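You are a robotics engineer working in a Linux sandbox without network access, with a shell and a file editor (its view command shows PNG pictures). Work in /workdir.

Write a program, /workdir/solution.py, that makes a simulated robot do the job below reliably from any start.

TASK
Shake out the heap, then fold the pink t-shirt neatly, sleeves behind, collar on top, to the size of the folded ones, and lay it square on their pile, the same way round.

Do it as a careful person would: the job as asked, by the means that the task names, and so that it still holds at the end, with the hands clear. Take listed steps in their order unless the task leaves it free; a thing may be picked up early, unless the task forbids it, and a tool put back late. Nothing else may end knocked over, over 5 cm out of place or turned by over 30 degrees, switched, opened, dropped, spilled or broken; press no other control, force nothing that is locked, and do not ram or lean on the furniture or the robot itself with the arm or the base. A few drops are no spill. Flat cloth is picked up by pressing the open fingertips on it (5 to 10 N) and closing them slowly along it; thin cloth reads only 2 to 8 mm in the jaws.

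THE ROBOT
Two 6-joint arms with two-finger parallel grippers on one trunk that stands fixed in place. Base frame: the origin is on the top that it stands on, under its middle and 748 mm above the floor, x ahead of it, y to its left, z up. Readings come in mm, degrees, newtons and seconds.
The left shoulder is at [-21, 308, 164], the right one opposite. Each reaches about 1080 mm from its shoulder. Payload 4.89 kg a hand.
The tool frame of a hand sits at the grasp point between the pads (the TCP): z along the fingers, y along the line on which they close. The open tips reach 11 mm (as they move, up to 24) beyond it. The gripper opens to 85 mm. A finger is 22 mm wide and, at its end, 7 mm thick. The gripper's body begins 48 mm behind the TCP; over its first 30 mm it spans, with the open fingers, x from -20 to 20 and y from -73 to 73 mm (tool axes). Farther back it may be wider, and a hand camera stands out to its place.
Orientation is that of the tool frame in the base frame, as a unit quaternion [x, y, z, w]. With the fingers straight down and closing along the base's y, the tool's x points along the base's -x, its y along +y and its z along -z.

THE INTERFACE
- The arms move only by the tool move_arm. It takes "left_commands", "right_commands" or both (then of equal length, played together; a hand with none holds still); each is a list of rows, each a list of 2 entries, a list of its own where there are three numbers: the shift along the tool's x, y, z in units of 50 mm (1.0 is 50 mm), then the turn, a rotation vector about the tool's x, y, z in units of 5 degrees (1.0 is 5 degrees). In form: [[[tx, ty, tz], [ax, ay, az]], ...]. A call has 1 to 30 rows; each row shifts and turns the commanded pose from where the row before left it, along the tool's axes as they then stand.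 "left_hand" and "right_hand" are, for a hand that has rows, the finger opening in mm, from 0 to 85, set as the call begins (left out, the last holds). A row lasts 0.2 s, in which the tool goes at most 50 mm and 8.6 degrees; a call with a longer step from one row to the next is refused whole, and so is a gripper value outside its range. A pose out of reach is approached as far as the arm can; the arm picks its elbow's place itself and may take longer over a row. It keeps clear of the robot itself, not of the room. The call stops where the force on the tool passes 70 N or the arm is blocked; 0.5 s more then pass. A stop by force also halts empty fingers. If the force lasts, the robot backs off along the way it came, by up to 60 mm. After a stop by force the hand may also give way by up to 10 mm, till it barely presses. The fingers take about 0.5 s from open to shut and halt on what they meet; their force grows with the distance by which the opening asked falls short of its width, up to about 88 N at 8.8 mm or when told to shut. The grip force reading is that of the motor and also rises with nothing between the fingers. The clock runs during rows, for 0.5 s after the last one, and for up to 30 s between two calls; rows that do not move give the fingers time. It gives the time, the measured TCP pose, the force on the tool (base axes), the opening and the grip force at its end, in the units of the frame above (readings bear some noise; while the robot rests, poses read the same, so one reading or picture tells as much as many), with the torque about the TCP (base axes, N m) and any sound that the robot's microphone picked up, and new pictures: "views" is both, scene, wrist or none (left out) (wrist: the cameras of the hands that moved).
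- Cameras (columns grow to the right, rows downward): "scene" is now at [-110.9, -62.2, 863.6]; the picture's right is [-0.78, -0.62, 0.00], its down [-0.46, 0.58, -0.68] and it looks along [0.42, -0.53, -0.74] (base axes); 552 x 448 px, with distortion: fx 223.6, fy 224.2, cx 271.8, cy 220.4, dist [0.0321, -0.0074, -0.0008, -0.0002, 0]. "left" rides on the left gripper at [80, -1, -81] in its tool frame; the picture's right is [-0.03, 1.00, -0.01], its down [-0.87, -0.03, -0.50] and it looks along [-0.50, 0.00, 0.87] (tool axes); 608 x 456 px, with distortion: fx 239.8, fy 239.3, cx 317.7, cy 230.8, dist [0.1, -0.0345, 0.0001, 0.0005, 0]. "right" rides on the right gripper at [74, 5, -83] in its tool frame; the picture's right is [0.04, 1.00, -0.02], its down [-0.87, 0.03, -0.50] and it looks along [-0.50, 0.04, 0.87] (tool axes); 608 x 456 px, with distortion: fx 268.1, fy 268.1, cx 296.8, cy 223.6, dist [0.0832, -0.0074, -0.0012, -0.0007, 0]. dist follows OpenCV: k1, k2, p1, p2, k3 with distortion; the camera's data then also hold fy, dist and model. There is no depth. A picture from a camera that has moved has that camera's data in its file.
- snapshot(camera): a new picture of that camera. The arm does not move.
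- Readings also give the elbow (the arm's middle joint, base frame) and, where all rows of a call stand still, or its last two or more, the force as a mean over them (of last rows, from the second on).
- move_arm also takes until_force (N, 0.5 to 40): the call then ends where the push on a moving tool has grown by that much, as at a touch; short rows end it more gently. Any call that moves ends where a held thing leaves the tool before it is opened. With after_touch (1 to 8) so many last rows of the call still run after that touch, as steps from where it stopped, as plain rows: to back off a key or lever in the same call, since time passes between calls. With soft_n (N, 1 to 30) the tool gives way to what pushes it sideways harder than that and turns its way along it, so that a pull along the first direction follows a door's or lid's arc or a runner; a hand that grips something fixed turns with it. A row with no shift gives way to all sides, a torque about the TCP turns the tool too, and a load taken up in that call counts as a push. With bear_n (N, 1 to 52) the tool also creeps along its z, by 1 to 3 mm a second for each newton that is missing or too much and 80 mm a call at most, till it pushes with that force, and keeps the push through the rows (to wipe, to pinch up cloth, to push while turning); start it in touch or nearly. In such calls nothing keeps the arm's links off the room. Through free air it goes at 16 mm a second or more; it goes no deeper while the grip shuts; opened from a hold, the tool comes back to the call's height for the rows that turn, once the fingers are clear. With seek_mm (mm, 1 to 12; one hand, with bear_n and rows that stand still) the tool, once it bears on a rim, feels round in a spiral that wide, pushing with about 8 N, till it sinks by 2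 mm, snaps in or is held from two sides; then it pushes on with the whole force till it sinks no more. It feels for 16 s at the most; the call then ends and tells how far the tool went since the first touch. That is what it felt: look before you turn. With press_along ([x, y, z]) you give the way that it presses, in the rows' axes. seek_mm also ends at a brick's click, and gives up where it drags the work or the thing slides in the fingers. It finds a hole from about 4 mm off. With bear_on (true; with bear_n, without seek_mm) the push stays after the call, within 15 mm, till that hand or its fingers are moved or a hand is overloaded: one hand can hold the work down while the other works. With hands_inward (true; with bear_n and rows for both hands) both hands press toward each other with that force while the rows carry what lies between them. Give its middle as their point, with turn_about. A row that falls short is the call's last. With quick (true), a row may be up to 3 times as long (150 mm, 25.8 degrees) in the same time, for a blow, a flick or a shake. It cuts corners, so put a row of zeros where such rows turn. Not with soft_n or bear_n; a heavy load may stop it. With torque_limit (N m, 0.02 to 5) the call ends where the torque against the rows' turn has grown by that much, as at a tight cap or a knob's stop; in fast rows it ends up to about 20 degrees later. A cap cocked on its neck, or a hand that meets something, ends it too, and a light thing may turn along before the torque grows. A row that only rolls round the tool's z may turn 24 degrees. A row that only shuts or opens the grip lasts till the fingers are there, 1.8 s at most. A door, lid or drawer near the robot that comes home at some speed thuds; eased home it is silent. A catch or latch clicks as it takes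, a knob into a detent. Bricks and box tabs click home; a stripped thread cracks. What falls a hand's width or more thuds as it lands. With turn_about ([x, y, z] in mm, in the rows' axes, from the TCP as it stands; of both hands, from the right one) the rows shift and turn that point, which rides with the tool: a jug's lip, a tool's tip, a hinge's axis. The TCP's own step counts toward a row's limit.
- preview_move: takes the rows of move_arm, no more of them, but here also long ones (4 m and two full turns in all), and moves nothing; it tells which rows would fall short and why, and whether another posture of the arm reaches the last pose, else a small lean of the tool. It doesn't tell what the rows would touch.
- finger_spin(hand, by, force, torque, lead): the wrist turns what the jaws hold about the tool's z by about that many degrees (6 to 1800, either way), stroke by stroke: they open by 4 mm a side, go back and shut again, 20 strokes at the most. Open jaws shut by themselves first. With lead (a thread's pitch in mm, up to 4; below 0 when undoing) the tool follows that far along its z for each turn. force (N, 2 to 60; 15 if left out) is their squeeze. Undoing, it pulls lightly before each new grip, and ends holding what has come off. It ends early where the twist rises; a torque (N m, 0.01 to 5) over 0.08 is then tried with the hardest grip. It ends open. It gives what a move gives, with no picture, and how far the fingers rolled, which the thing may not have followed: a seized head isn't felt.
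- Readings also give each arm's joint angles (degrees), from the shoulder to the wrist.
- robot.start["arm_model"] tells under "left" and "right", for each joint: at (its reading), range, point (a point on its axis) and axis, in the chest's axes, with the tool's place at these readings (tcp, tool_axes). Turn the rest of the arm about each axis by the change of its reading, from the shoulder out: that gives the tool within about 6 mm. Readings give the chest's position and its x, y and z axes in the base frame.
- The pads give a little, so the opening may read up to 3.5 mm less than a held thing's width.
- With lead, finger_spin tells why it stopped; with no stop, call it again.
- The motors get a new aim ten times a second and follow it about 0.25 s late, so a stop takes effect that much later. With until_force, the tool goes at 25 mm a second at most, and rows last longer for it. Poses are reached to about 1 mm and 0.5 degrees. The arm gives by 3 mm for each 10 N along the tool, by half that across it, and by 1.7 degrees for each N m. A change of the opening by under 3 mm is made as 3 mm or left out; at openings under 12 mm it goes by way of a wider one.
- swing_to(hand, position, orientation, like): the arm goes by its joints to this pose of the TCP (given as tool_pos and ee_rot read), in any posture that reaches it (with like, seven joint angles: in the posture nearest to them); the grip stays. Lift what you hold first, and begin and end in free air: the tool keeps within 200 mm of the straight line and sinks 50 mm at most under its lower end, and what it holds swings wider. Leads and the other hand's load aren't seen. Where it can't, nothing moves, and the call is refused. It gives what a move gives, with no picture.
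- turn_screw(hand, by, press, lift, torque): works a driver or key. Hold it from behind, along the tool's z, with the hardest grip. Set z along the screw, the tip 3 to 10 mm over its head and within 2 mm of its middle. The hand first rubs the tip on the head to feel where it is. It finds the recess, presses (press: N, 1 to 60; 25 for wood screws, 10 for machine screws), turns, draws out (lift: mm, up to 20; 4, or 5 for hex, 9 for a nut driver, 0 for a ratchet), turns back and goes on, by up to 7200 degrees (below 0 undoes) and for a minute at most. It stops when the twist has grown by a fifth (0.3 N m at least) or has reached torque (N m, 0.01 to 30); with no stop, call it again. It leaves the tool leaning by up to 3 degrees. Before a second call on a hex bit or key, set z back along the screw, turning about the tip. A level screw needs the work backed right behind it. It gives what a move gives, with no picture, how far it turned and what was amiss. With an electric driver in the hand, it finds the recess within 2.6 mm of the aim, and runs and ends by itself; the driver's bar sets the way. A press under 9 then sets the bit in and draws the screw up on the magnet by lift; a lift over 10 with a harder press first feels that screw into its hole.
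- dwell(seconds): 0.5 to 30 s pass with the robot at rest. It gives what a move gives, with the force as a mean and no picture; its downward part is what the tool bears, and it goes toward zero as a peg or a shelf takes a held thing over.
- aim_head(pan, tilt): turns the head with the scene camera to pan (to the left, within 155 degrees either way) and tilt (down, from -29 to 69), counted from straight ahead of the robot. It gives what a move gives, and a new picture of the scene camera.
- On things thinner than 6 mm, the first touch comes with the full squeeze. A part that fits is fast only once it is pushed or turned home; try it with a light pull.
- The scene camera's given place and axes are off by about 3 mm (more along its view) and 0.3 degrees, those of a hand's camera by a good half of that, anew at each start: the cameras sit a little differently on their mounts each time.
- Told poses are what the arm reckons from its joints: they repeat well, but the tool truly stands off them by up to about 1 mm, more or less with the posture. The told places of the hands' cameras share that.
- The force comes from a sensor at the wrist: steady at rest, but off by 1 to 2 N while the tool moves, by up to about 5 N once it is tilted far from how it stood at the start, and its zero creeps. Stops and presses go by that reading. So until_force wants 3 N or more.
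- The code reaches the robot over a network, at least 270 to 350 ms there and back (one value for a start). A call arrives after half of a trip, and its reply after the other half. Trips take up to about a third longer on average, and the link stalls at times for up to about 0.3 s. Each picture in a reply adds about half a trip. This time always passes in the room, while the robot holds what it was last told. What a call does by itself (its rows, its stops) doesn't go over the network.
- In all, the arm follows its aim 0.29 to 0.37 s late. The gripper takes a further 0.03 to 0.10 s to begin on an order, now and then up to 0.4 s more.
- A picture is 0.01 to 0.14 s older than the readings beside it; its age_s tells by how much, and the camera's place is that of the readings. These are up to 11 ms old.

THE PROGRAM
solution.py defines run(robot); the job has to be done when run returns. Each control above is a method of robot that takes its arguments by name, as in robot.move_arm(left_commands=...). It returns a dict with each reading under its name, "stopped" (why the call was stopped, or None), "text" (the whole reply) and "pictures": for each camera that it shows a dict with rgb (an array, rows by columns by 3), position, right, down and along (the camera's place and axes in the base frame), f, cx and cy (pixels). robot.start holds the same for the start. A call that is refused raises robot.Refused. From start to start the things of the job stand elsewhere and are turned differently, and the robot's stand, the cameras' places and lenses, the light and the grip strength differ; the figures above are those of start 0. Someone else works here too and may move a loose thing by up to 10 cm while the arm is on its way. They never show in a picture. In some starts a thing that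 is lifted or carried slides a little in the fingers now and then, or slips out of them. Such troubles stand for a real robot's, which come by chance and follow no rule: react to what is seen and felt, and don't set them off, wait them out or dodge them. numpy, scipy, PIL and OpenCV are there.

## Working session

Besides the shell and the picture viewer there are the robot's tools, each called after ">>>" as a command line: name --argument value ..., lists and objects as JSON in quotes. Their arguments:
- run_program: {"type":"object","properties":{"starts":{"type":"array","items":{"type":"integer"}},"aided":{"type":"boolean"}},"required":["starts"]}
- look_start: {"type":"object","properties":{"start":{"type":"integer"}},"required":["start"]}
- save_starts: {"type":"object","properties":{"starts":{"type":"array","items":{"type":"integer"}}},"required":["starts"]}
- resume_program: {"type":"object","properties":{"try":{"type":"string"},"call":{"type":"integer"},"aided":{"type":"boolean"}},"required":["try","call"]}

Start 0 reads:
time_s: 0.0
left_tool_pos: [551.7, -101.5, 254.7]
left_ee_rot: [-0.001, 1.0, 0.0, 0.0]
left_contact_force: [0.0, 0.0, 0.0]
left_moment: [0.0, 0.0, 0.0]
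left_finger_gap: 85.2
left_finger_force: 0.0
left_joint angles: [35.9, 30.2, 0.0, 64.8, 95.0, 90.0, 36.0]
left_elbow: [229.2, 289.1, 531.0]
right_tool_pos: [492.9, -629.1, 329.9]
right_ee_rot: [0.0, 1.0, 0.0, 0.0]
right_contact_force: [0.0, 0.0, 0.0]
right_moment: [0.0, 0.0, 0.0]
right_finger_gap: 85.2
right_finger_force: 0.1
right_joint angles: [-42.0, -4.0, 0.0, 96.4, 92.3, 90.0, -42.0]
right_elbow: [42.9, -395.2, 588.2]
chest position: [0.1, -0.0, 164.0]
chest axes: [[1.0, 0.0005, 0.0], [-0.0005, 1.0, 0.0], [0.0, 0.0, 1.0]]
head pan, tilt: [-51.7, 47.5]
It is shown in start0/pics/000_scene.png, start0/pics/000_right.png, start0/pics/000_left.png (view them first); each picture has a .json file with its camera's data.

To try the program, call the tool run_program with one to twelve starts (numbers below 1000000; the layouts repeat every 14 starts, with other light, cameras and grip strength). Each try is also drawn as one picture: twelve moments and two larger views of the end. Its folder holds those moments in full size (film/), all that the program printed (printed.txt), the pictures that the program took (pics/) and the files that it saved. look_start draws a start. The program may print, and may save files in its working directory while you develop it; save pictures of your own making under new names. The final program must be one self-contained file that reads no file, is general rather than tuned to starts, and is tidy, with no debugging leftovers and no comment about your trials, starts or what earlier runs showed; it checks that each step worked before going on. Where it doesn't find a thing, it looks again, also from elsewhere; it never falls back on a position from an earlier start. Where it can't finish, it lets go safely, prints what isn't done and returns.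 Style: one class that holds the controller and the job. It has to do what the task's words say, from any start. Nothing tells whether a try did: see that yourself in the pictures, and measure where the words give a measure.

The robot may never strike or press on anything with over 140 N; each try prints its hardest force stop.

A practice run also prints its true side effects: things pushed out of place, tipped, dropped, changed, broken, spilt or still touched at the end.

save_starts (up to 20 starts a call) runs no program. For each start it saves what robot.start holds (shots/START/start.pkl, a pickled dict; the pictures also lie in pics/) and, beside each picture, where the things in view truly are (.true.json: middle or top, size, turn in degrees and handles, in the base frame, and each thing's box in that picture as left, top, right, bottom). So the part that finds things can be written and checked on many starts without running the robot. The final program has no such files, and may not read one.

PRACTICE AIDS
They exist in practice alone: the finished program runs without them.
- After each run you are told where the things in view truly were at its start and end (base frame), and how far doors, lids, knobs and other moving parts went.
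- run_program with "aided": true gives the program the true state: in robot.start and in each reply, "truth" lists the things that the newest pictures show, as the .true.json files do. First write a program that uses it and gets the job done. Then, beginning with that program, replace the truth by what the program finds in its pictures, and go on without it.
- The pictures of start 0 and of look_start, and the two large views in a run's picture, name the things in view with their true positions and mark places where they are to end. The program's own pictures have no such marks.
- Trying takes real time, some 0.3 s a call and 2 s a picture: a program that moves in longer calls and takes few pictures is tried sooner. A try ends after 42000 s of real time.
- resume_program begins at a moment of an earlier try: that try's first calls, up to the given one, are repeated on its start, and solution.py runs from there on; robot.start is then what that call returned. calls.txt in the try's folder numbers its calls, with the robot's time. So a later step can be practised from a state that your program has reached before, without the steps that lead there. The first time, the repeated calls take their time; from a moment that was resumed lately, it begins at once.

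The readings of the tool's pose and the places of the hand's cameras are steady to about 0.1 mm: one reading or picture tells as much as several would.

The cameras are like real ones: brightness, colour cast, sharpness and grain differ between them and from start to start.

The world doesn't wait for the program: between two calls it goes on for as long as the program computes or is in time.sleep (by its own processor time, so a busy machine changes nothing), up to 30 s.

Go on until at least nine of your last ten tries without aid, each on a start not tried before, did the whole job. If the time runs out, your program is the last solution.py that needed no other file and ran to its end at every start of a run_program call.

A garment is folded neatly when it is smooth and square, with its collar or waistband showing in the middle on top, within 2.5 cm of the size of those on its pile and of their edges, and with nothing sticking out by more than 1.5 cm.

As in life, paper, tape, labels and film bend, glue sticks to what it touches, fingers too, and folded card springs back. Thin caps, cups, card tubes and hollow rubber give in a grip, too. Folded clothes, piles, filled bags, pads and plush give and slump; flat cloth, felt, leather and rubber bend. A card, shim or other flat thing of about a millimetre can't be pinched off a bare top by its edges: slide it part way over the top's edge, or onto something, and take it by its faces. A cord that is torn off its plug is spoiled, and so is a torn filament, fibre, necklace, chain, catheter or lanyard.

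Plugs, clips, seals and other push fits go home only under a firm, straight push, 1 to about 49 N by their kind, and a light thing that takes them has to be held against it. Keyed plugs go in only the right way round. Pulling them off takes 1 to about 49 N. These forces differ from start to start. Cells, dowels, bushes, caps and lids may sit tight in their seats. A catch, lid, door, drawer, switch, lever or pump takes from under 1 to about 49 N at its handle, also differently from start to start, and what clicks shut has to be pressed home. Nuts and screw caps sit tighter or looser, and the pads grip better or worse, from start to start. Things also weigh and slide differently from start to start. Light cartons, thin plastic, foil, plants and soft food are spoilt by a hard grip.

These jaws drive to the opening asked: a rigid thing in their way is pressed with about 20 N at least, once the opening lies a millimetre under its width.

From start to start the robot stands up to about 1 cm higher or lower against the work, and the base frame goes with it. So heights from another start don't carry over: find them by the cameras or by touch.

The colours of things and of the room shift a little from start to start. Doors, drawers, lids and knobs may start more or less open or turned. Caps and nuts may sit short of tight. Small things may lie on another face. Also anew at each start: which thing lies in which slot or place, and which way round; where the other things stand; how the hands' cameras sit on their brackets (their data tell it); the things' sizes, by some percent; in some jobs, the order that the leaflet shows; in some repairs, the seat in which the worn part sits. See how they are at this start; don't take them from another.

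```bash
cd /workdir; ls -laR . | head -50; cat start0/pics/*.json; nproc; free -g; python3 -V
```

```text
.:
total 16
drwxr-xr-x  4 agent agent 4096 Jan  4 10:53 .
drwxr-xr-x 22 root  root  4096 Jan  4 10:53 ..
drwxr-xr-x  2 agent agent 4096 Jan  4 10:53 pics
drwxr-xr-x  3 agent agent 4096 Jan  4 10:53 start0

./pics:
total 8
drwxr-xr-x 2 agent agent 4096 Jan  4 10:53 .
drwxr-xr-x 4 agent agent 4096 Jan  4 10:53 ..

./start0:
total 12
drwxr-xr-x 3 agent agent 4096 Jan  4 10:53 .
drwxr-xr-x 4 agent agent 4096 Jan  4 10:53 ..
drwxr-xr-x 2 agent agent 4096 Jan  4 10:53 pics

./start0/pics:
total 952
drwxr-xr-x 2 agent agent   4096 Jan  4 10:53 .
drwxr-xr-x 3 agent agent   4096 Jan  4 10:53 ..
-rw-r--r-- 1 agent agent    271 Jan  1  1970 000_left.json
-rw-r--r-- 1 agent agent 273521 Jan  1  1970 000_left.png
-rw-r--r-- 1 agent agent    275 Jan  1  1970 000_right.json
-rw-r--r-- 1 agent agent 315760 Jan  1  1970 000_right.png
-rw-r--r-- 1 agent agent    275 Jan  1  1970 000_scene.json
-rw-r--r-- 1 agent agent 359804 Jan  1  1970 000_scene.png
{"position": [473.0, -103.3, 335.9], "right": [0.0246, 0.9996, 0.0132], "down": [0.8661, -0.0279, 0.4992], "along": [0.4994, -0.0009, -0.8664], "f": 239.8, "cx": 317.7, "cy": 230.8, "fy": 239.3, "dist": [0.1, -0.0345, 0.0001, 0.0005, 0], "model": "radial", "age_s": 0.03}{"position": [418.2, -624.3, 412.9], "right": [-0.0419, 0.9989, 0.0181], "down": [0.8659, 0.0273, 0.4995], "along": [0.4985, 0.0365, -0.8661], "f": 268.1, "cx": 296.8, "cy": 223.6, "fy": 268.1, "dist": [0.0832, -0.0074, -0.0012, -0.0007, 0], "model": "radial", "age_s": 0.03}{"position": [-110.9, -62.2, 863.6], "right": [-0.7847, -0.6199, 0.0], "down": [-0.4571, 0.5786, -0.6755], "along": [0.4187, -0.53, -0.7374], "f": 223.6, "cx": 271.8, "cy": 220.4, "fy": 224.2, "dist":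 [0.0321, -0.0074, -0.0008, -0.0002, 0], "model": "radial", "age_s": 0.047}2
               total        used        free      shared  buff/cache   available
Mem:               3           0           3           0           0           3
Swap:              0           0           0
Python 3.13.15
```

View /workdir/start0/pics/000_scene.png

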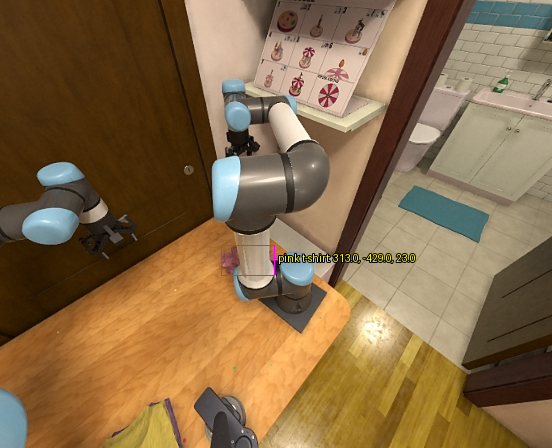

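View /workdir/start0/pics/000_right.png

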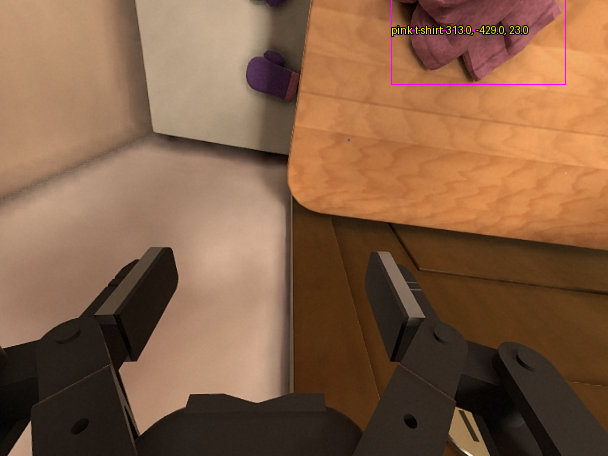

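View /workdir/start0/pics/000_left.png

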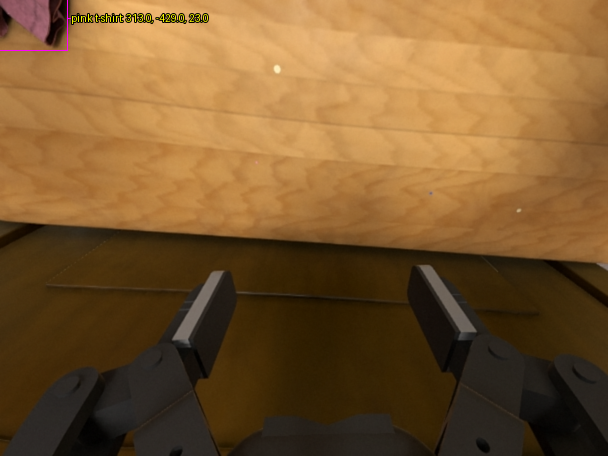

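>>> save_starts --starts '[0,1,2,3,4,5,6,7,8,9,10,11,12,13,14,15,16,17,18,19]'

```text
shots/0: start.pkl, pics/000_scene.true.json, pics/000_right.true.json, pics/000_left.true.json
shots/1: start.pkl, pics/000_scene.true.json, pics/000_right.true.json, pics/000_left.true.json
shots/2: start.pkl, pics/000_scene.true.json, pics/000_right.true.json, pics/000_left.true.json
shots/3: start.pkl, pics/000_scene.true.json, pics/000_right.true.json, pics/000_left.true.json
shots/4: start.pkl, pics/000_scene.true.json, pics/000_right.true.json, pics/000_left.true.json
shots/5: start.pkl, pics/000_scene.true.json, pics/000_right.true.json, pics/000_left.true.json
shots/6: start.pkl, pics/000_scene.true.json, pics/000_right.true.json, pics/000_left.true.json
shots/7: start.pkl, pics/000_scene.true.json, pics/000_right.true.json, pics/000_left.true.json
shots/8: start.pkl, pics/000_scene.true.json, pics/000_right.true.json, pics/000_left.true.json
shots/9: start.pkl, pics/000_scene.true.json, pics/000_right.true.json, pics/000_left.true.json
shots/10: start.pkl, pics/000_scene.true.json, pics/000_right.true.json, pics/000_left.true.json
shots/11: start.pkl, pics/000_scene.true.json, pics/000_right.true.json, pics/000_left.true.json
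shots/12: start.pkl, pics/000_scene.true.json, pics/000_right.true.json, pics/000_left.true.json
shots/13: start.pkl, pics/000_scene.true.json, pics/000_right.true.json, pics/000_left.true.json
shots/14: start.pkl, pics/000_scene.true.json, pics/000_right.true.json, pics/000_left.true.json
shots/15: start.pkl, pics/000_scene.true.json, pics/000_right.true.json, pics/000_left.true.json
shots/16: start.pkl, pics/000_scene.true.json, pics/000_right.true.json, pics/000_left.true.json
shots/17: start.pkl, pics/000_scene.true.json, pics/000_right.true.json, pics/000_left.true.json
shots/18: start.pkl, pics/000_scene.true.json, pics/000_right.true.json, pics/000_left.true.json
shots/19: start.pkl, pics/000_scene.true.json, pics/000_right.true.json, pics/000_left.true.json
```

>>> look_start --start 1

```text
time_s: 0.0
left_tool_pos: [473.0, -38.1, 262.9]
left_ee_rot: [0.0, 1.0, 0.0, 0.0]
left_contact_force: [0.0, 0.0, 0.0]
left_moment: [0.0, 0.0, 0.0]
left_finger_gap: 85.1
left_finger_force: 0.1
left_joint angles: [35.4, 15.8, 0.0, 84.2, 100.0, 90.0, 35.4]
left_elbow: [149.9, 346.9, 572.9]
right_tool_pos: [402.0, -475.0, 336.7]
right_ee_rot: [0.0, 1.0, 0.0, 0.0]
right_contact_force: [0.0, 0.0, 0.0]
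right_moment: [0.0, 0.0, 0.0]
right_finger_gap: 85.1
right_finger_force: 0.0
right_joint angles: [-31.9, -23.8, 0.0, 110.0, 86.2, 90.0, -31.9]
right_elbow: [-82.2, -322.9, 553.0]
chest position: [0.0, 0.1, 163.9]
chest axes: [[1.0, 0.0, 0.0], [0.0, 1.0, 0.0], [0.0, 0.0, 1.0]]
head pan, tilt: [-40.0, 45.9]
pictures: runs/002_start1/pics/000_scene.png, runs/002_start1/pics/000_right.png, runs/002_start1/pics/000_left.png
```

```bash
cd /workdir; for i in 0 1 2 3; do for c in scene right left; do echo $i $c; cat shots/$i/pics/000_$c.true.json; echo; done; done; ls shots/0/pics; python3 -c "
import pickle
d=pickle.load(open('shots/0/start.pkl','rb'))
for k,v in d.items():
    if k!='pictures': print(k,repr(v))
print({k:{a:(b if a!='rgb' else b.shape) for a,b in v.items()} for k,v in d['pictures'].items()})
"; pip list 2>/dev/null; which gcc g++ cc clang
```

```text
0 scene
{"time_s": 0.0, "things": [{"name": "pink t-shirt", "centre": [313.0, -429.0, 23.0], "corners": [[355.0, -328.0, -7.0], [215.0, -502.0, -5.0], [264.0, -530.0, -5.0], [430.0, -378.0, 0.0]], "top_z": 103.0, "own_corners": [[319.0, -508.0, -7.0], [309.0, -435.0, -7.0], [410.0, -377.0, -7.0], [237.0, -485.0, -7.0]], "lies_open": 0.2, "neck": [334.0, -344.0, -3.0], "box": [221, 245, 274, 275]}]}
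0 right
{"time_s": 0.0, "things": [{"name": "pink t-shirt", "centre": [313.0, -429.0, 23.0], "corners": [[355.0, -328.0, -7.0], [215.0, -502.0, -5.0], [264.0, -530.0, -5.0], [430.0, -378.0, 0.0]], "top_z": 103.0, "own_corners": [[319.0, -508.0, -7.0], [309.0, -435.0, -7.0], [410.0, -377.0, -7.0], [237.0, -485.0, -7.0]], "lies_open": 0.2, "neck": [334.0, -344.0, -3.0], "box": [391, -24, 565, 84]}]}
0 left
{"time_s": 0.0, "things": [{"name": "pink t-shirt", "centre": [313.0, -429.0, 23.0], "corners": [[355.0, -328.0, -7.0], [215.0, -502.0, -5.0], [264.0, -530.0, -5.0], [430.0, -378.0, 0.0]], "top_z": 103.0, "own_corners": [[319.0, -508.0, -7.0], [309.0, -435.0, -7.0], [410.0, -377.0, -7.0], [237.0, -485.0, -7.0]], "lies_open": 0.2, "neck": [334.0, -344.0, -3.0], "box": [-9, -16, 67, 50]}]}
1 scene
{"time_s": 0.0, "things": [{"name": "pink t-shirt", "centre": [371.0, -324.0, 28.0], "corners": [[423.0, -228.0, -2.0], [266.0, -386.0, 0.0], [312.0, -420.0, 0.0], [492.0, -285.0, 4.0]], "top_z": 107.0, "own_corners": [[369.0, -403.0, -2.0], [366.0, -330.0, -2.0], [473.0, -282.0, -3.0], [289.0, -372.0, -3.0]], "lies_open": 0.21, "neck": [400.0, -242.0, 1.0], "box": [217, 246, 265, 286]}]}
1 right
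{"time_s": 0.0, "things": [{"name": "pink t-shirt", "centre": [371.0, -324.0, 28.0], "corners": [[423.0, -228.0, -2.0], [266.0, -386.0, 0.0], [312.0, -420.0, 0.0], [492.0, -285.0, 4.0]], "top_z": 107.0, "own_corners": [[369.0, -403.0, -2.0], [366.0, -330.0, -2.0], [473.0, -282.0, -3.0], [289.0, -372.0, -3.0]], "lies_open": 0.21, "neck": [400.0, -242.0, 1.0], "box": [335, 59, 491, 225]}]}
1 left
{"time_s": 0.0, "things": [{"name": "pink t-shirt", "centre": [371.0, -324.0, 28.0], "corners": [[423.0, -228.0, -2.0], [266.0, -386.0, 0.0], [312.0, -420.0, 0.0], [492.0, -285.0, 4.0]], "top_z": 107.0, "own_corners": [[369.0, -403.0, -2.0], [366.0, -330.0, -2.0], [473.0, -282.0, -3.0], [289.0, -372.0, -3.0]], "lies_open": 0.21, "neck": [400.0, -242.0, 1.0], "box": [-27, -33, 154, 196]}]}
2 scene
{"time_s": 0.0, "things": [{"name": "pink t-shirt", "centre": [406.0, -269.0, 28.0], "corners": [[426.0, -162.0, -2.0], [326.0, -361.0, 0.0], [380.0, -379.0, 0.0], [510.0, -195.0, 4.0]], "top_z": 107.0, "own_corners": [[429.0, -345.0, -2.0], [404.0, -276.0, -2.0], [491.0, -198.0, -3.0], [344.0, -340.0, -3.0]], "lies_open": 0.21, "neck": [409.0, -182.0, 1.0], "box": [224, 238, 279, 275]}]}
2 right
{"time_s": 0.0, "things": [{"name": "pink t-shirt", "centre": [406.0, -269.0, 28.0], "corners": [[426.0, -162.0, -2.0], [326.0, -361.0, 0.0], [380.0, -379.0, 0.0], [510.0, -195.0, 4.0]], "top_z": 107.0, "own_corners": [[429.0, -345.0, -2.0], [404.0, -276.0, -2.0], [491.0, -198.0, -3.0], [344.0, -340.0, -3.0]], "lies_open": 0.21, "neck": [409.0, -182.0, 1.0], "box": [340, 117, 508, 256]}]}
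2 left
{"time_s": 0.0, "things": [{"name": "pink t-shirt", "centre": [406.0, -269.0, 28.0], "corners": [[426.0, -162.0, -2.0], [326.0, -361.0, 0.0], [380.0, -379.0, 0.0], [510.0, -195.0, 4.0]], "top_z": 107.0, "own_corners": [[429.0, -345.0, -2.0], [404.0, -276.0, -2.0], [491.0, -198.0, -3.0], [344.0, -340.0, -3.0]], "lies_open": 0.21, "neck": [409.0, -182.0, 1.0], "box": [-22, -35, 218, 124]}]}
3 scene
{"time_s": 0.0, "things": [{"name": "pink t-shirt", "centre": [396.0, -392.0, 25.0], "corners": [[448.0, -298.0, -5.0], [290.0, -454.0, -3.0], [336.0, -488.0, -3.0], [517.0, -355.0, 1.0]], "top_z": 104.0, "own_corners": [[393.0, -472.0, -5.0], [391.0, -399.0, -5.0], [498.0, -352.0, -6.0], [314.0, -440.0, -6.0]], "lies_open": 0.2, "neck": [426.0, -311.0, -2.0], "box": [245, 217, 300, 255]}]}
3 right
{"time_s": 0.0, "things": [{"name": "pink t-shirt", "centre": [396.0, -392.0, 25.0], "corners": [[448.0, -298.0, -5.0], [290.0, -454.0, -3.0], [336.0, -488.0, -3.0], [517.0, -355.0, 1.0]], "top_z": 104.0, "own_corners": [[393.0, -472.0, -5.0], [391.0, -399.0, -5.0], [498.0, -352.0, -6.0], [314.0, -440.0, -6.0]], "lies_open": 0.2, "neck": [426.0, -311.0, -2.0], "box": [267, 94, 391, 234]}]}
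3 left
{"time_s": 0.0, "things": [{"name": "pink t-shirt", "centre": [396.0, -392.0, 25.0], "corners": [[448.0, -298.0, -5.0], [290.0, -454.0, -3.0], [336.0, -488.0, -3.0], [517.0, -355.0, 1.0]], "top_z": 104.0, "own_corners": [[393.0, -472.0, -5.0], [391.0, -399.0, -5.0], [498.0, -352.0, -6.0], [314.0, -440.0, -6.0]], "lies_open": 0.2, "neck": [426.0, -311.0, -2.0], "box": [-33, -23, 168, 187]}]}
000_left.json
000_left.png
000_left.true.json
000_right.json
000_right.png
000_right.true.json
000_scene.json
000_scene.png
000_scene.true.json
stopped None
text 'time_s: 0.0\nleft_tool_pos: [551.7, -101.5, 254.7]\nleft_ee_rot: [-0.001, 1.0, 0.0, 0.0]\nleft_contact_force: [0.0, 0.0, 0.0]\nleft_moment: [0.0, 0.0, 0.0]\nleft_finger_gap: 85.2\nleft_finger_force: 0.0\nleft_joint angles: [35.9, 30.2, 0.0, 64.8, 95.0, 90.0, 36.0]\nleft_elbow: [229.2, 289.1, 531.0]\nright_tool_pos: [492.9, -629.1, 329.9]\nright_ee_rot: [0.0, 1.0, 0.0, 0.0]\nright_contact_force: [0.0, 0.0, 0.0]\nright_moment: [0.0, 0.0, 0.0]\nright_finger_gap: 85.2\nright_finger_force: 0.1\nright_joint angles: [-42.0, -4.0, 0.0, 96.4, 92.3, 90.0, -42.0]\nright_elbow: [42.9, -395.2, 588.2]\nchest position: [0.1, -0.0, 164.0]\nchest axes: [[1.0, 0.0005, 0.0], [-0.0005, 1.0, 0.0], [0.0, 0.0, 1.0]]\nhead pan, tilt: [-51.7, 47.5]'
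time_s 0.0
left_tool_pos [551.7, -101.5, 254.7]
left_ee_rot [-0.001, 1.0, 0.0, 0.0]
left_contact_force [0.0, 0.0, 0.0]
left_moment [0.0, 0.0, 0.0]
left_finger_gap 85.2
left_finger_force 0.0
left_joint angles [35.9, 30.2, 0.0, 64.8, 95.0, 90.0, 36.0]
left_elbow [229.2, 289.1, 531.0]
right_tool_pos [492.9, -629.1, 329.9]
right_ee_rot [0.0, 1.0, 0.0, 0.0]
right_contact_force [0.0, 0.0, 0.0]
right_moment [0.0, 0.0, 0.0]
right_finger_gap 85.2
right_finger_force 0.1
right_joint angles [-42.0, -4.0, 0.0, 96.4, 92.3, 90.0, -42.0]
right_elbow [42.9, -395.2, 588.2]
chest position [0.1, -0.0, 164.0]
chest axes [[1.0, 0.0005, 0.0], [-0.0005, 1.0, 0.0], [0.0, 0.0, 1.0]]
head pan, tilt [-51.7, 47.5]
arm_model {'left': {'at': [35.93, 30.22, 0.0, 64.84, 95.04, 90.01, 35.99], 'range': [[-170.0, 170.0], [-95.0, 112.0], [0.0, 0.0], [2.0, 164.0], [-66.0, 273.0], [-170.0, 170.0], [-175.0, 175.0]], 'point': [[60.0, 420.0, 0.0], [-21.0, 308.3, 0.0], [-21.0, 308.3, 0.0], [229.1, 288.8, 367.3], [545.3, 59.7, 332.7], [470.8, -43.2, 332.7], [551.7, -101.8, 232.7]], 'axis': [[0.0, 0.0, -1.0], [0.5868, 0.8097, 0.0], [0.0, 0.0, 0.0], [0.5868, 0.8097, 0.0], [-0.5868, -0.8097, 0.0], [0.8097, -0.5868, -0.0004], [0.0002, -0.0004, 1.0]], 'slides': [False, False, False, False, False, False, False], 'tcp': [551.7, -101.8, 90.6], 'tool_axes': [[-1.0, -0.0011, 0.0002], [-0.0011, 1.0, 0.0004], [-0.0002, 0.0004, -1.0]]}, 'right': {'at': [-42.0, -4.04, 0.0, 96.37, 92.33, 90.02, -42.01], 'range': [[-170.0, 170.0], [-95.0, 112.0], [0.0, 0.0], [2.0, 164.0], [-66.0, 273.0], [-170.0, 170.0], [-175.0, 175.0]], 'point': [[60.0, -420.0, 0.0], [152.3, -317.4, 0.0], [152.3, -317.4, 0.0], [42.4, -394.8, 424.0], [333.5, -656.8, 408.1], [418.5, -562.5, 408.1], [492.8, -629.4, 308.1]], 'axis': [[0.0, 0.0, 1.0], [0.6691, 0.7432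, 0.0], [0.0, 0.0, 0.0], [0.6691, 0.7432, 0.0], [-0.6691, -0.7432, 0.0], [-0.7432, 0.6691, 0.0], [-0.0002, -0.0002, -1.0]], 'slides': [False, False, False, False, False, False, False], 'tcp': [492.7, -629.4, 166.0], 'tool_axes': [[-1.0, -0.0003, 0.0002], [-0.0003, 1.0, -0.0002], [-0.0002, -0.0002, -1.0]]}}
{'scene': {'position': array([-110.9,  -62.2,  863.6]), 'right': array([-0.7847, -0.6199,  0.    ]), 'down': array([-0.4571,  0.5786, -0.6755]), 'along': array([ 0.4187, -0.53  , -0.7374]), 'f': 223.6, 'cx': 271.8, 'cy': 220.4, 'fy': 224.2, 'dist': array([ 0.0321, -0.0074, -0.0008, -0.0002,  0.    ]), 'model': 'radial', 'age_s': 0.047, 'rgb': (448, 552, 3)}, 'right': {'position': array([ 418.2, -624.3,  412.9]), 'right': array([-0.0419,  0.9989,  0.0181]), 'down': array([0.8659, 0.0273, 0.4995]), 'along': array([ 0.4985,  0.0365, -0.8661]), 'f': 268.1, 'cx': 296.8, 'cy': 223.6, 'fy': 268.1, 'dist': array([ 0.0832, -0.0074, -0.0012, -0.0007,  0.    ]), 'model': 'radial', 'age_s': 0.03, 'rgb': (456, 608, 3)}, 'left': {'position': array([ 473. , -103.3,  335.9]), 'right': array([0.0246, 0.9996, 0.0132]), 'down': array([ 0.8661, -0.0279,  0.4992]), 'along': array([ 0.4994, -0.0009, -0.8664]), 'f': 239.8, 'cx': 317.7, 'cy': 230.8, 'fy': 239.3, 'dist': array([ 0.1   , -0.0345,  0.0001,  0.0005,  0.    ]), 'model': 'radial', 'age_s': 0.03, 'rgb': (456, 608, 3)}}which: no gcc in (/usr/local/sbin:/usr/local/bin:/usr/sbin:/usr/bin:/sbin:/bin)
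which: no g++ in (/usr/local/sbin:/usr/local/bin:/usr/sbin:/usr/bin:/sbin:/bin)
which: no cc in (/usr/local/sbin:/usr/local/bin:/usr/sbin:/usr/bin:/sbin:/bin)
which: no clang in (/usr/local/sbin:/usr/local/bin:/usr/sbin:/usr/bin:/sbin:/bin)
```

```bash
cd /workdir; mkdir -p tmp; python3 -c "
from PIL import Image
for s,name in ((range(0,9),'a'),(range(9,18),'b')):
    ims=[Image.open(f'shots/{i}/pics/000_scene.png') for i in s]
    print([i.size for i in ims])
    W=Image.new('RGB',(552*3,448*3))
    for k,i in enumerate(ims): W.paste(i,(k%3*552,k//3*448))
    W.save(f'tmp/{name}.png')
"
```

```text
[(552, 448), (552, 448), (552, 448), (552, 448), (552, 448), (552, 448), (552, 448), (552, 448), (552, 448)]
[(552, 448), (552, 448), (552, 448), (552, 448), (552, 448), (552, 448), (552, 448), (552, 448), (552, 448)]
```

View /workdir/tmp/a.png

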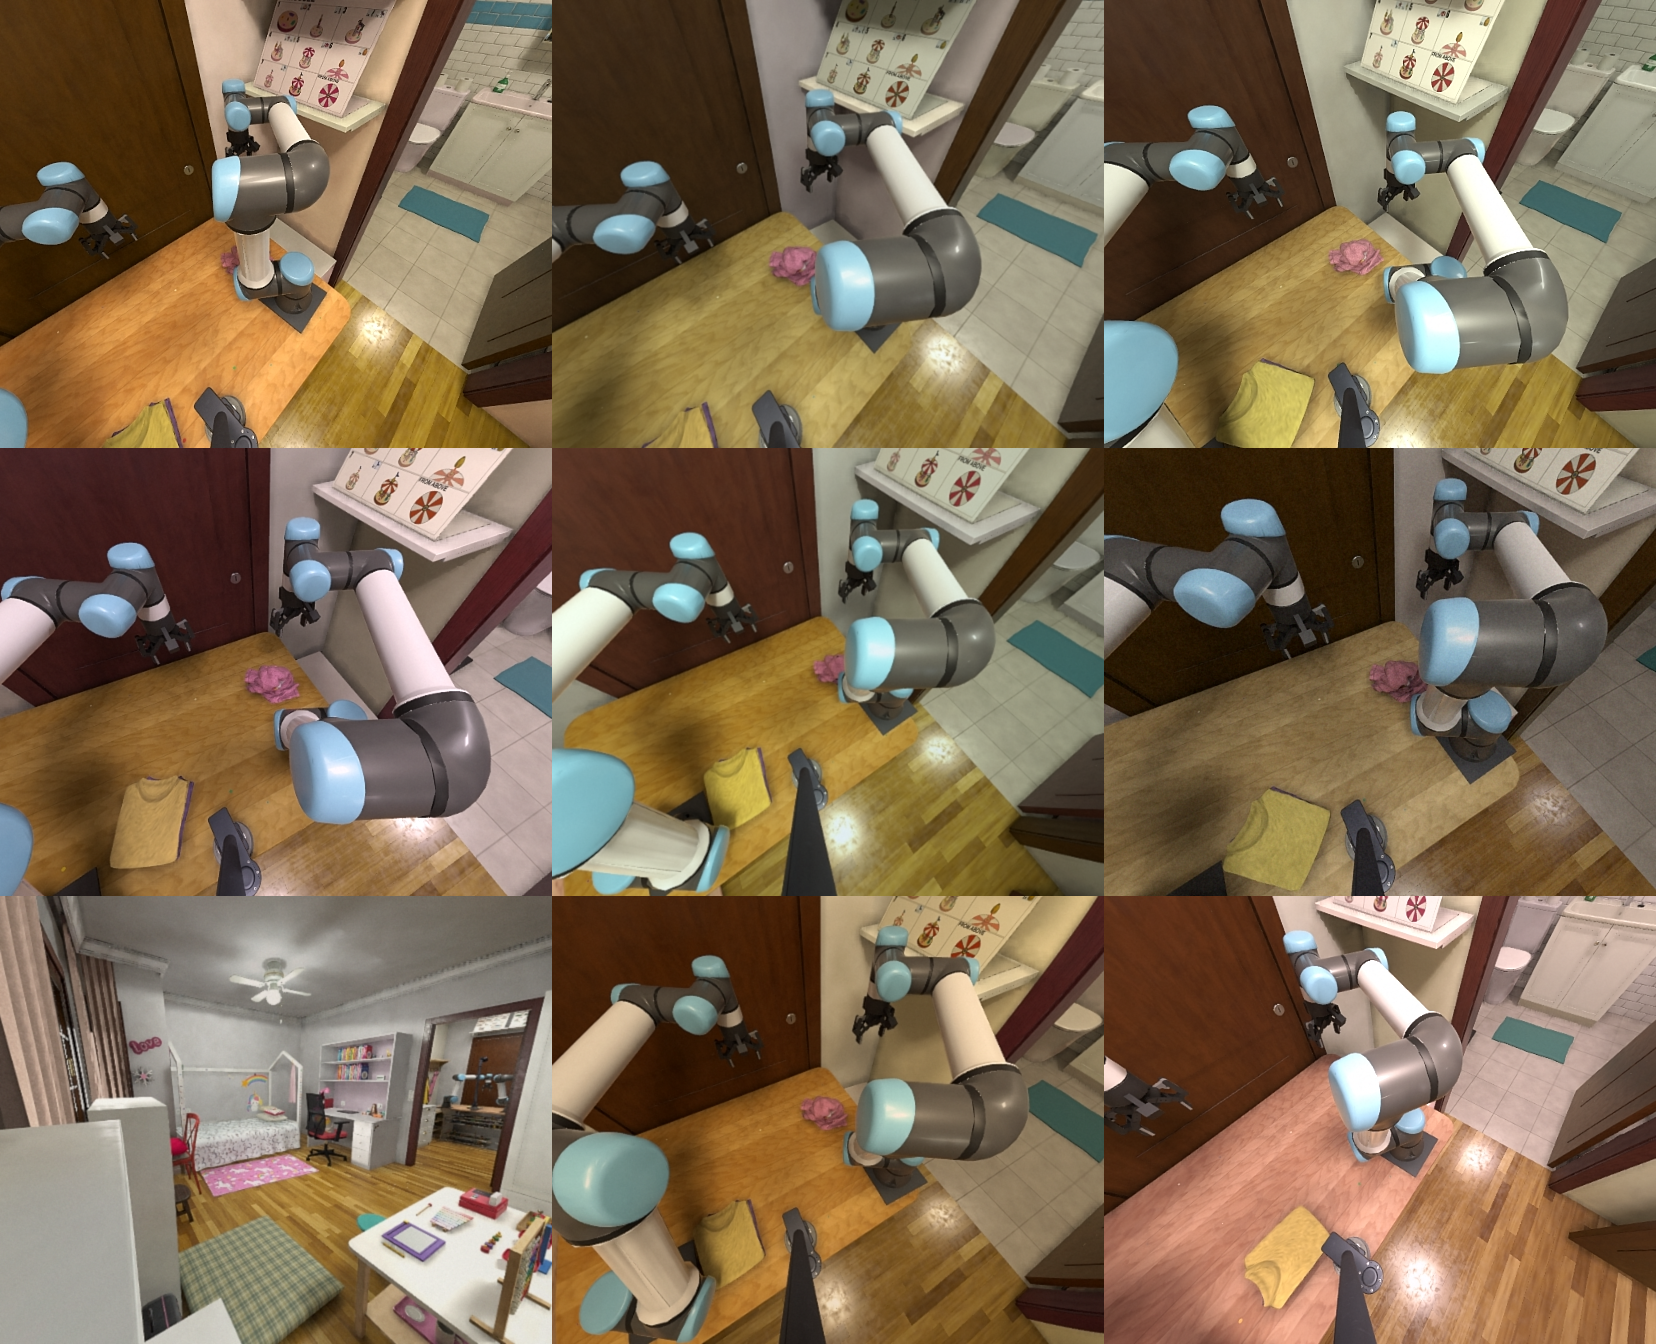

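View /workdir/tmp/b.png

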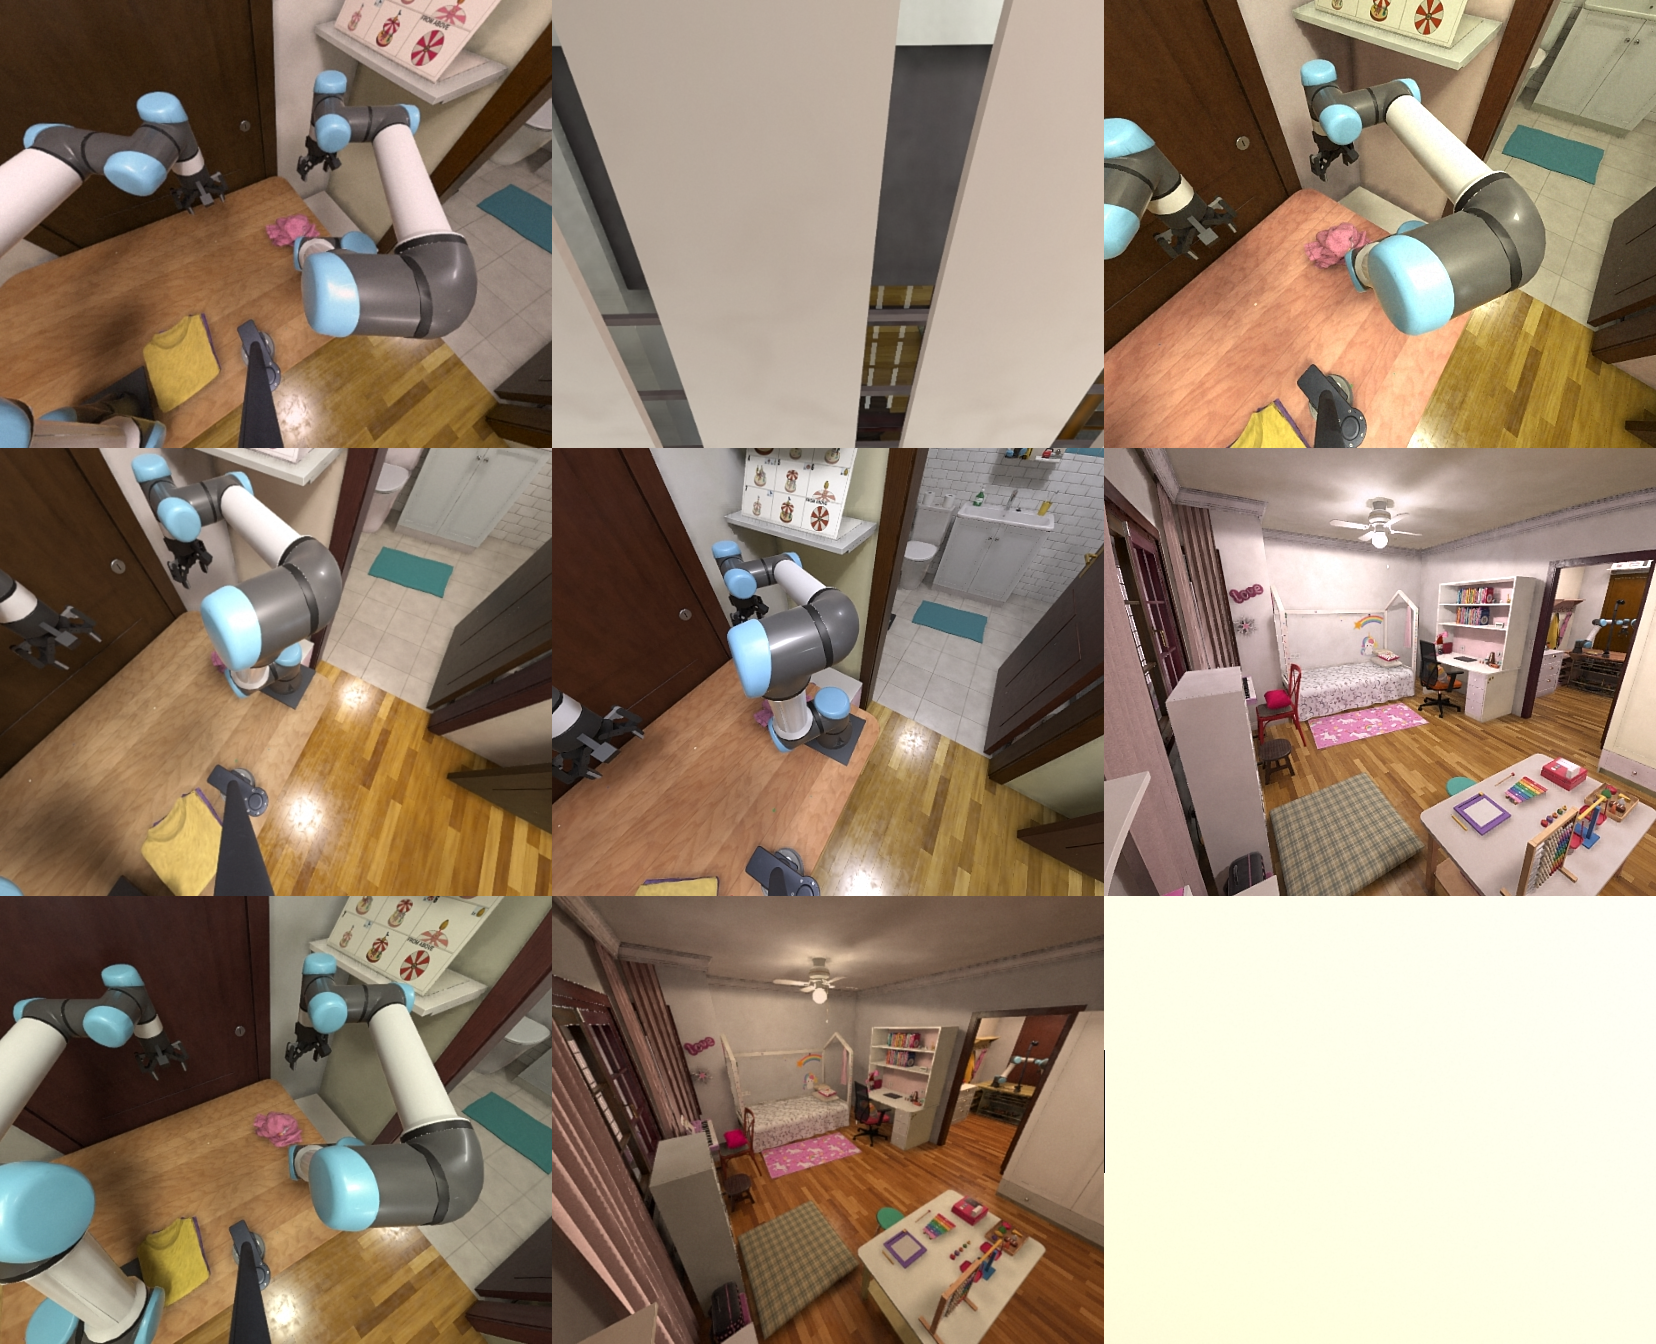

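```bash
cd /workdir; python3 -c "
import pickle,json,numpy as np
np.set_printoptions(precision=2,suppress=True)
for i in range(20):
    d=pickle.load(open(f'shots/{i}/start.pkl','rb'))
    s=d['pictures']['scene']
    print(i,s['position'],s['along'],s['f'],d.get('head pan, tilt'),d['pictures']['left']['f'],d['pictures']['right']['f'], d['left_tool_pos'],d['right_tool_pos'])
print()
for i in range(20):
    seen={}
    for c in ('scene','left','right'):
        for t in json.load(open(f'shots/{i}/pics/000_{c}.true.json'))['things']:
            t.pop('box',None); seen[t['name']]=t
    for t in seen.values():
        if i in (2,3,4,6) : print(i,t)
        else: print(i,t['name'],t.get('centre'),t.get('lies_open'),t.get('neck'),t.get('size'),t.get('top_z'))
"; python3 -c "
import numpy,scipy,cv2,PIL;print(numpy.__version__,scipy.__version__,cv2.__version__,PIL.__version__)"; python3 -c "
import pkgutil;print([m.name for m in pkgutil.iter_modules() if 'site-packages' in str(m.module_finder)])"
```

```text
0 [-110.9  -62.2  863.6] [ 0.42 -0.53 -0.74] 223.6 [-51.7, 47.5] 239.8 268.1 [551.7, -101.5, 254.7] [492.9, -629.1, 329.9]
1 [-98.3 -51.8 865.8] [ 0.53 -0.45 -0.72] 237.2 [-40.0, 45.9] 263.0 284.5 [473.0, -38.1, 262.9] [402.0, -475.0, 336.7]
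2 [-99.8 -45.1 857.6] [ 0.49 -0.37 -0.79] 226.5 [-36.9, 51.9] 272.2 275.8 [557.9, -56.3, 315.3] [350.9, -437.7, 281.7]
3 [-97.6 -40.5 856.6] [ 0.51 -0.33 -0.8 ] 251.9 [-33.0, 52.7] 265.7 239.8 [466.9, -86.4, 308.9] [357.1, -432.9, 319.2]
4 [-103.6  -36.3  848. ] [ 0.43 -0.27 -0.86] 206.8 [-32.7, 59.7] 264.6 274.3 [473.2, -38.0, 292.8] [427.6, -490.1, 277.4]
5 [-98.5 -38.  854. ] [ 0.49 -0.3  -0.82] 269.0 [-31.7, 54.8] 263.5 285.8 [380.9, -76.5, 363.3] [461.2, -528.3, 282.5]
6 [-5634.4 -1148.7   624.4] [ 0.59  0.78 -0.21] 223.9 None 246.2 228.3 [386.6, -39.5, 334.8] [422.9, -567.5, 353.8]
7 [-96.6 -31.6 852.1] [ 0.5  -0.25 -0.83] 217.6 [-26.5, 56.2] 251.2 235.1 [558.4, -52.9, 318.3] [433.9, -487.3, 352.6]
8 [-122.2  -59.3  851.5] [ 0.29 -0.46 -0.84] 224.7 [-57.5, 56.7] 232.4 238.1 [560.7, -12.8, 322.6] [450.5, -499.6, 315.6]
9 [-100.5  -36.4  850.9] [ 0.46 -0.28 -0.84] 221.0 [-31.5, 57.2] 246.0 229.3 [383.3, -61.6, 323.6] [345.8, -441.5, 292.3]
10 [-6351.5   577.2  1404.7] [ 0.83  0.04 -0.56] 370.3 None 222.0 281.7 [388.2, -16.4, 360.4] [358.7, -535.8, 262.4]
11 [-112.   -54.8  854.5] [ 0.38 -0.44 -0.81] 269.0 [-48.8, 54.3] 245.1 245.0 [385.5, -48.4, 311.8] [374.8, -417.1, 270.9]
12 [-129.2  -54.9  843.9] [ 0.22 -0.39 -0.89] 225.6 [-60.7, 63.2] 278.1 227.8 [466.0, -91.4, 339.0] [441.2, -483.3, 289.8]
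13 [-125.6  -70.3  862. ] [ 0.29 -0.59 -0.75] 227.5 [-64.0, 48.6] 287.4 257.8 [387.1, -33.1, 342.3] [475.5, -555.2, 278.0]
14 [-5534.4 -1068.6   898.7] [ 0.57  0.77 -0.29] 242.3 None 230.3 235.3 [559.4, -45.7, 304.0] [477.2, -550.9, 328.3]
15 [-97.9 -34.4 852.3] [ 0.49 -0.27 -0.83] 220.3 [-29.0, 56.1] 242.1 238.4 [561.0, -9.1, 341.1] [370.9, -420.7, 352.3]
16 [-5134.9 -2098.5  1248.4] [ 0.39  0.82 -0.42] 206.3 None 248.3 280.3 [471.6, -54.9, 290.3] [428.6, -441.2, 327.8]
17 [-6365.7  1289.8   810.6] [ 0.92  0.07 -0.38] 514.7 None 237.9 269.9 [384.3, -55.9, 330.6] [421.8, -443.3, 333.2]
18 [-5591.4 -1374.7   567. ] [ 0.55  0.82 -0.19] 210.9 None 244.6 229.5 [469.3, -66.0, 284.6] [432.6, -456.0, 360.7]
19 [-114.7  -47.8  846.7] [ 0.34 -0.35 -0.87] 199.5 [-46.5, 60.7] 268.5 225.2 [631.0, -8.2, 265.2] [362.6, -428.1, 275.9]

0 pink t-shirt [313.0, -429.0, 23.0] 0.2 [334.0, -344.0, -3.0] None 103.0
1 pink t-shirt [371.0, -324.0, 28.0] 0.21 [400.0, -242.0, 1.0] None 107.0
2 {'name': 'pink t-shirt', 'centre': [406.0, -269.0, 28.0], 'corners': [[426.0, -162.0, -2.0], [326.0, -361.0, 0.0], [380.0, -379.0, 0.0], [510.0, -195.0, 4.0]], 'top_z': 107.0, 'own_corners': [[429.0, -345.0, -2.0], [404.0, -276.0, -2.0], [491.0, -198.0, -3.0], [344.0, -340.0, -3.0]], 'lies_open': 0.21, 'neck': [409.0, -182.0, 1.0]}
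3 {'name': 'pink t-shirt', 'centre': [396.0, -392.0, 25.0], 'corners': [[448.0, -298.0, -5.0], [290.0, -454.0, -3.0], [336.0, -488.0, -3.0], [517.0, -355.0, 1.0]], 'top_z': 104.0, 'own_corners': [[393.0, -472.0, -5.0], [391.0, -399.0, -5.0], [498.0, -352.0, -6.0], [314.0, -440.0, -6.0]], 'lies_open': 0.2, 'neck': [426.0, -311.0, -2.0]}
4 {'name': 'pink t-shirt', 'centre': [305.0, -340.0, 32.0], 'corners': [[331.0, -234.0, 1.0], [218.0, -426.0, 3.0], [271.0, -448.0, 4.0], [413.0, -273.0, 8.0]], 'top_z': 111.0, 'own_corners': [[322.0, -417.0, 1.0], [302.0, -347.0, 1.0], [394.0, -274.0, 1.0], [238.0, -407.0, 1.0]], 'lies_open': 0.21, 'neck': [313.0, -253.0, 5.0]}
5 pink t-shirt [375.0, -337.0, 30.0] 0.21 [400.0, -254.0, 3.0] None 109.0
6 {'name': 'pink t-shirt', 'centre': [345.0, -441.0, 24.0], 'corners': [[374.0, -336.0, -6.0], [258.0, -526.0, -4.0], [310.0, -548.0, -4.0], [455.0, -376.0, 1.0]], 'top_z': 103.0, 'own_corners': [[362.0, -518.0, -6.0], [343.0, -448.0, -6.0], [436.0, -377.0, -7.0], [278.0, -506.0, -7.0]], 'lies_open': 0.21, 'neck': [355.0, -355.0, -3.0]}
6 {'name': 'folded yellow t-shirt', 'centre': [197.0, 39.0, 22.0], 'corners': [[290.0, 127.0, 29.0], [86.0, 112.0, 23.0], [80.0, -27.0, 23.0], [281.0, -59.0, 29.0]], 'top_z': 33.0}
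6 {'name': 'folded purple t-shirt', 'centre': [203.0, 33.0, 2.0], 'corners': [[96.0, 111.0, 5.0], [83.0, -28.0, 5.0], [283.0, -68.0, 9.0], [323.0, 87.0, 8.0]], 'top_z': 12.0}
7 pink t-shirt [423.0, -299.0, 26.0] 0.21 [450.0, -217.0, -1.0] None 105.0
8 pink t-shirt [303.0, -522.0, 27.0] 0.2 [314.0, -435.0, 0.0] None 106.0
9 pink t-shirt [326.0, -348.0, 22.0] 0.21 [318.0, -261.0, -5.0] None 101.0
10 pink t-shirt [310.0, -321.0, 30.0] 0.2 [339.0, -239.0, 4.0] None 110.0
11 pink t-shirt [305.0, -324.0, 28.0] 0.21 [305.0, -237.0, 2.0] None 108.0
12 pink t-shirt [273.0, -410.0, 22.0] 0.21 [306.0, -330.0, -4.0] None 102.0
13 pink t-shirt [283.0, -414.0, 28.0] 0.21 [278.0, -327.0, 2.0] None 108.0
13 folded yellow t-shirt [192.0, 204.0, 26.0] None None None 37.0
14 pink t-shirt [313.0, -429.0, 23.0] 0.2 [334.0, -344.0, -3.0] None 103.0
15 pink t-shirt [371.0, -324.0, 28.0] 0.21 [400.0, -242.0, 1.0] None 107.0
16 pink t-shirt [406.0, -269.0, 28.0] 0.21 [409.0, -182.0, 1.0] None 107.0
17 pink t-shirt [396.0, -392.0, 25.0] 0.2 [426.0, -311.0, -2.0] None 104.0
17 folded yellow t-shirt [183.0, 161.0, 23.0] None None None 34.0
17 folded purple t-shirt [186.0, 153.0, 3.0] None None None 13.0
18 pink t-shirt [305.0, -340.0, 32.0] 0.21 [313.0, -253.0, 5.0] None 111.0
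19 pink t-shirt [375.0, -337.0, 30.0] 0.21 [400.0, -254.0, 3.0] None 109.0
2.3.5 1.16.1 4.12.0 12.3.0
['OpenGL', 'PIL', 'absl', 'etils', 'fsspec', 'glfw', 'importlib_resources', 'mujoco', 'numpy', 'scipy', 'typing_extensions', 'zipp']
```

```bash
cd /workdir; python3 -c "
import mujoco; print(mujoco.__version__)
from PIL import Image
ims=[Image.open(f'shots/{i}/pics/000_right.png') for i in (1,2,3,7,9,11)]
W=Image.new('RGB',(608*3,456*2))
for k,i in enumerate(ims): W.paste(i,(k%3*608,k//3*456))
W.save(f'tmp/a.png')
"
```

```text
3.10.0
```

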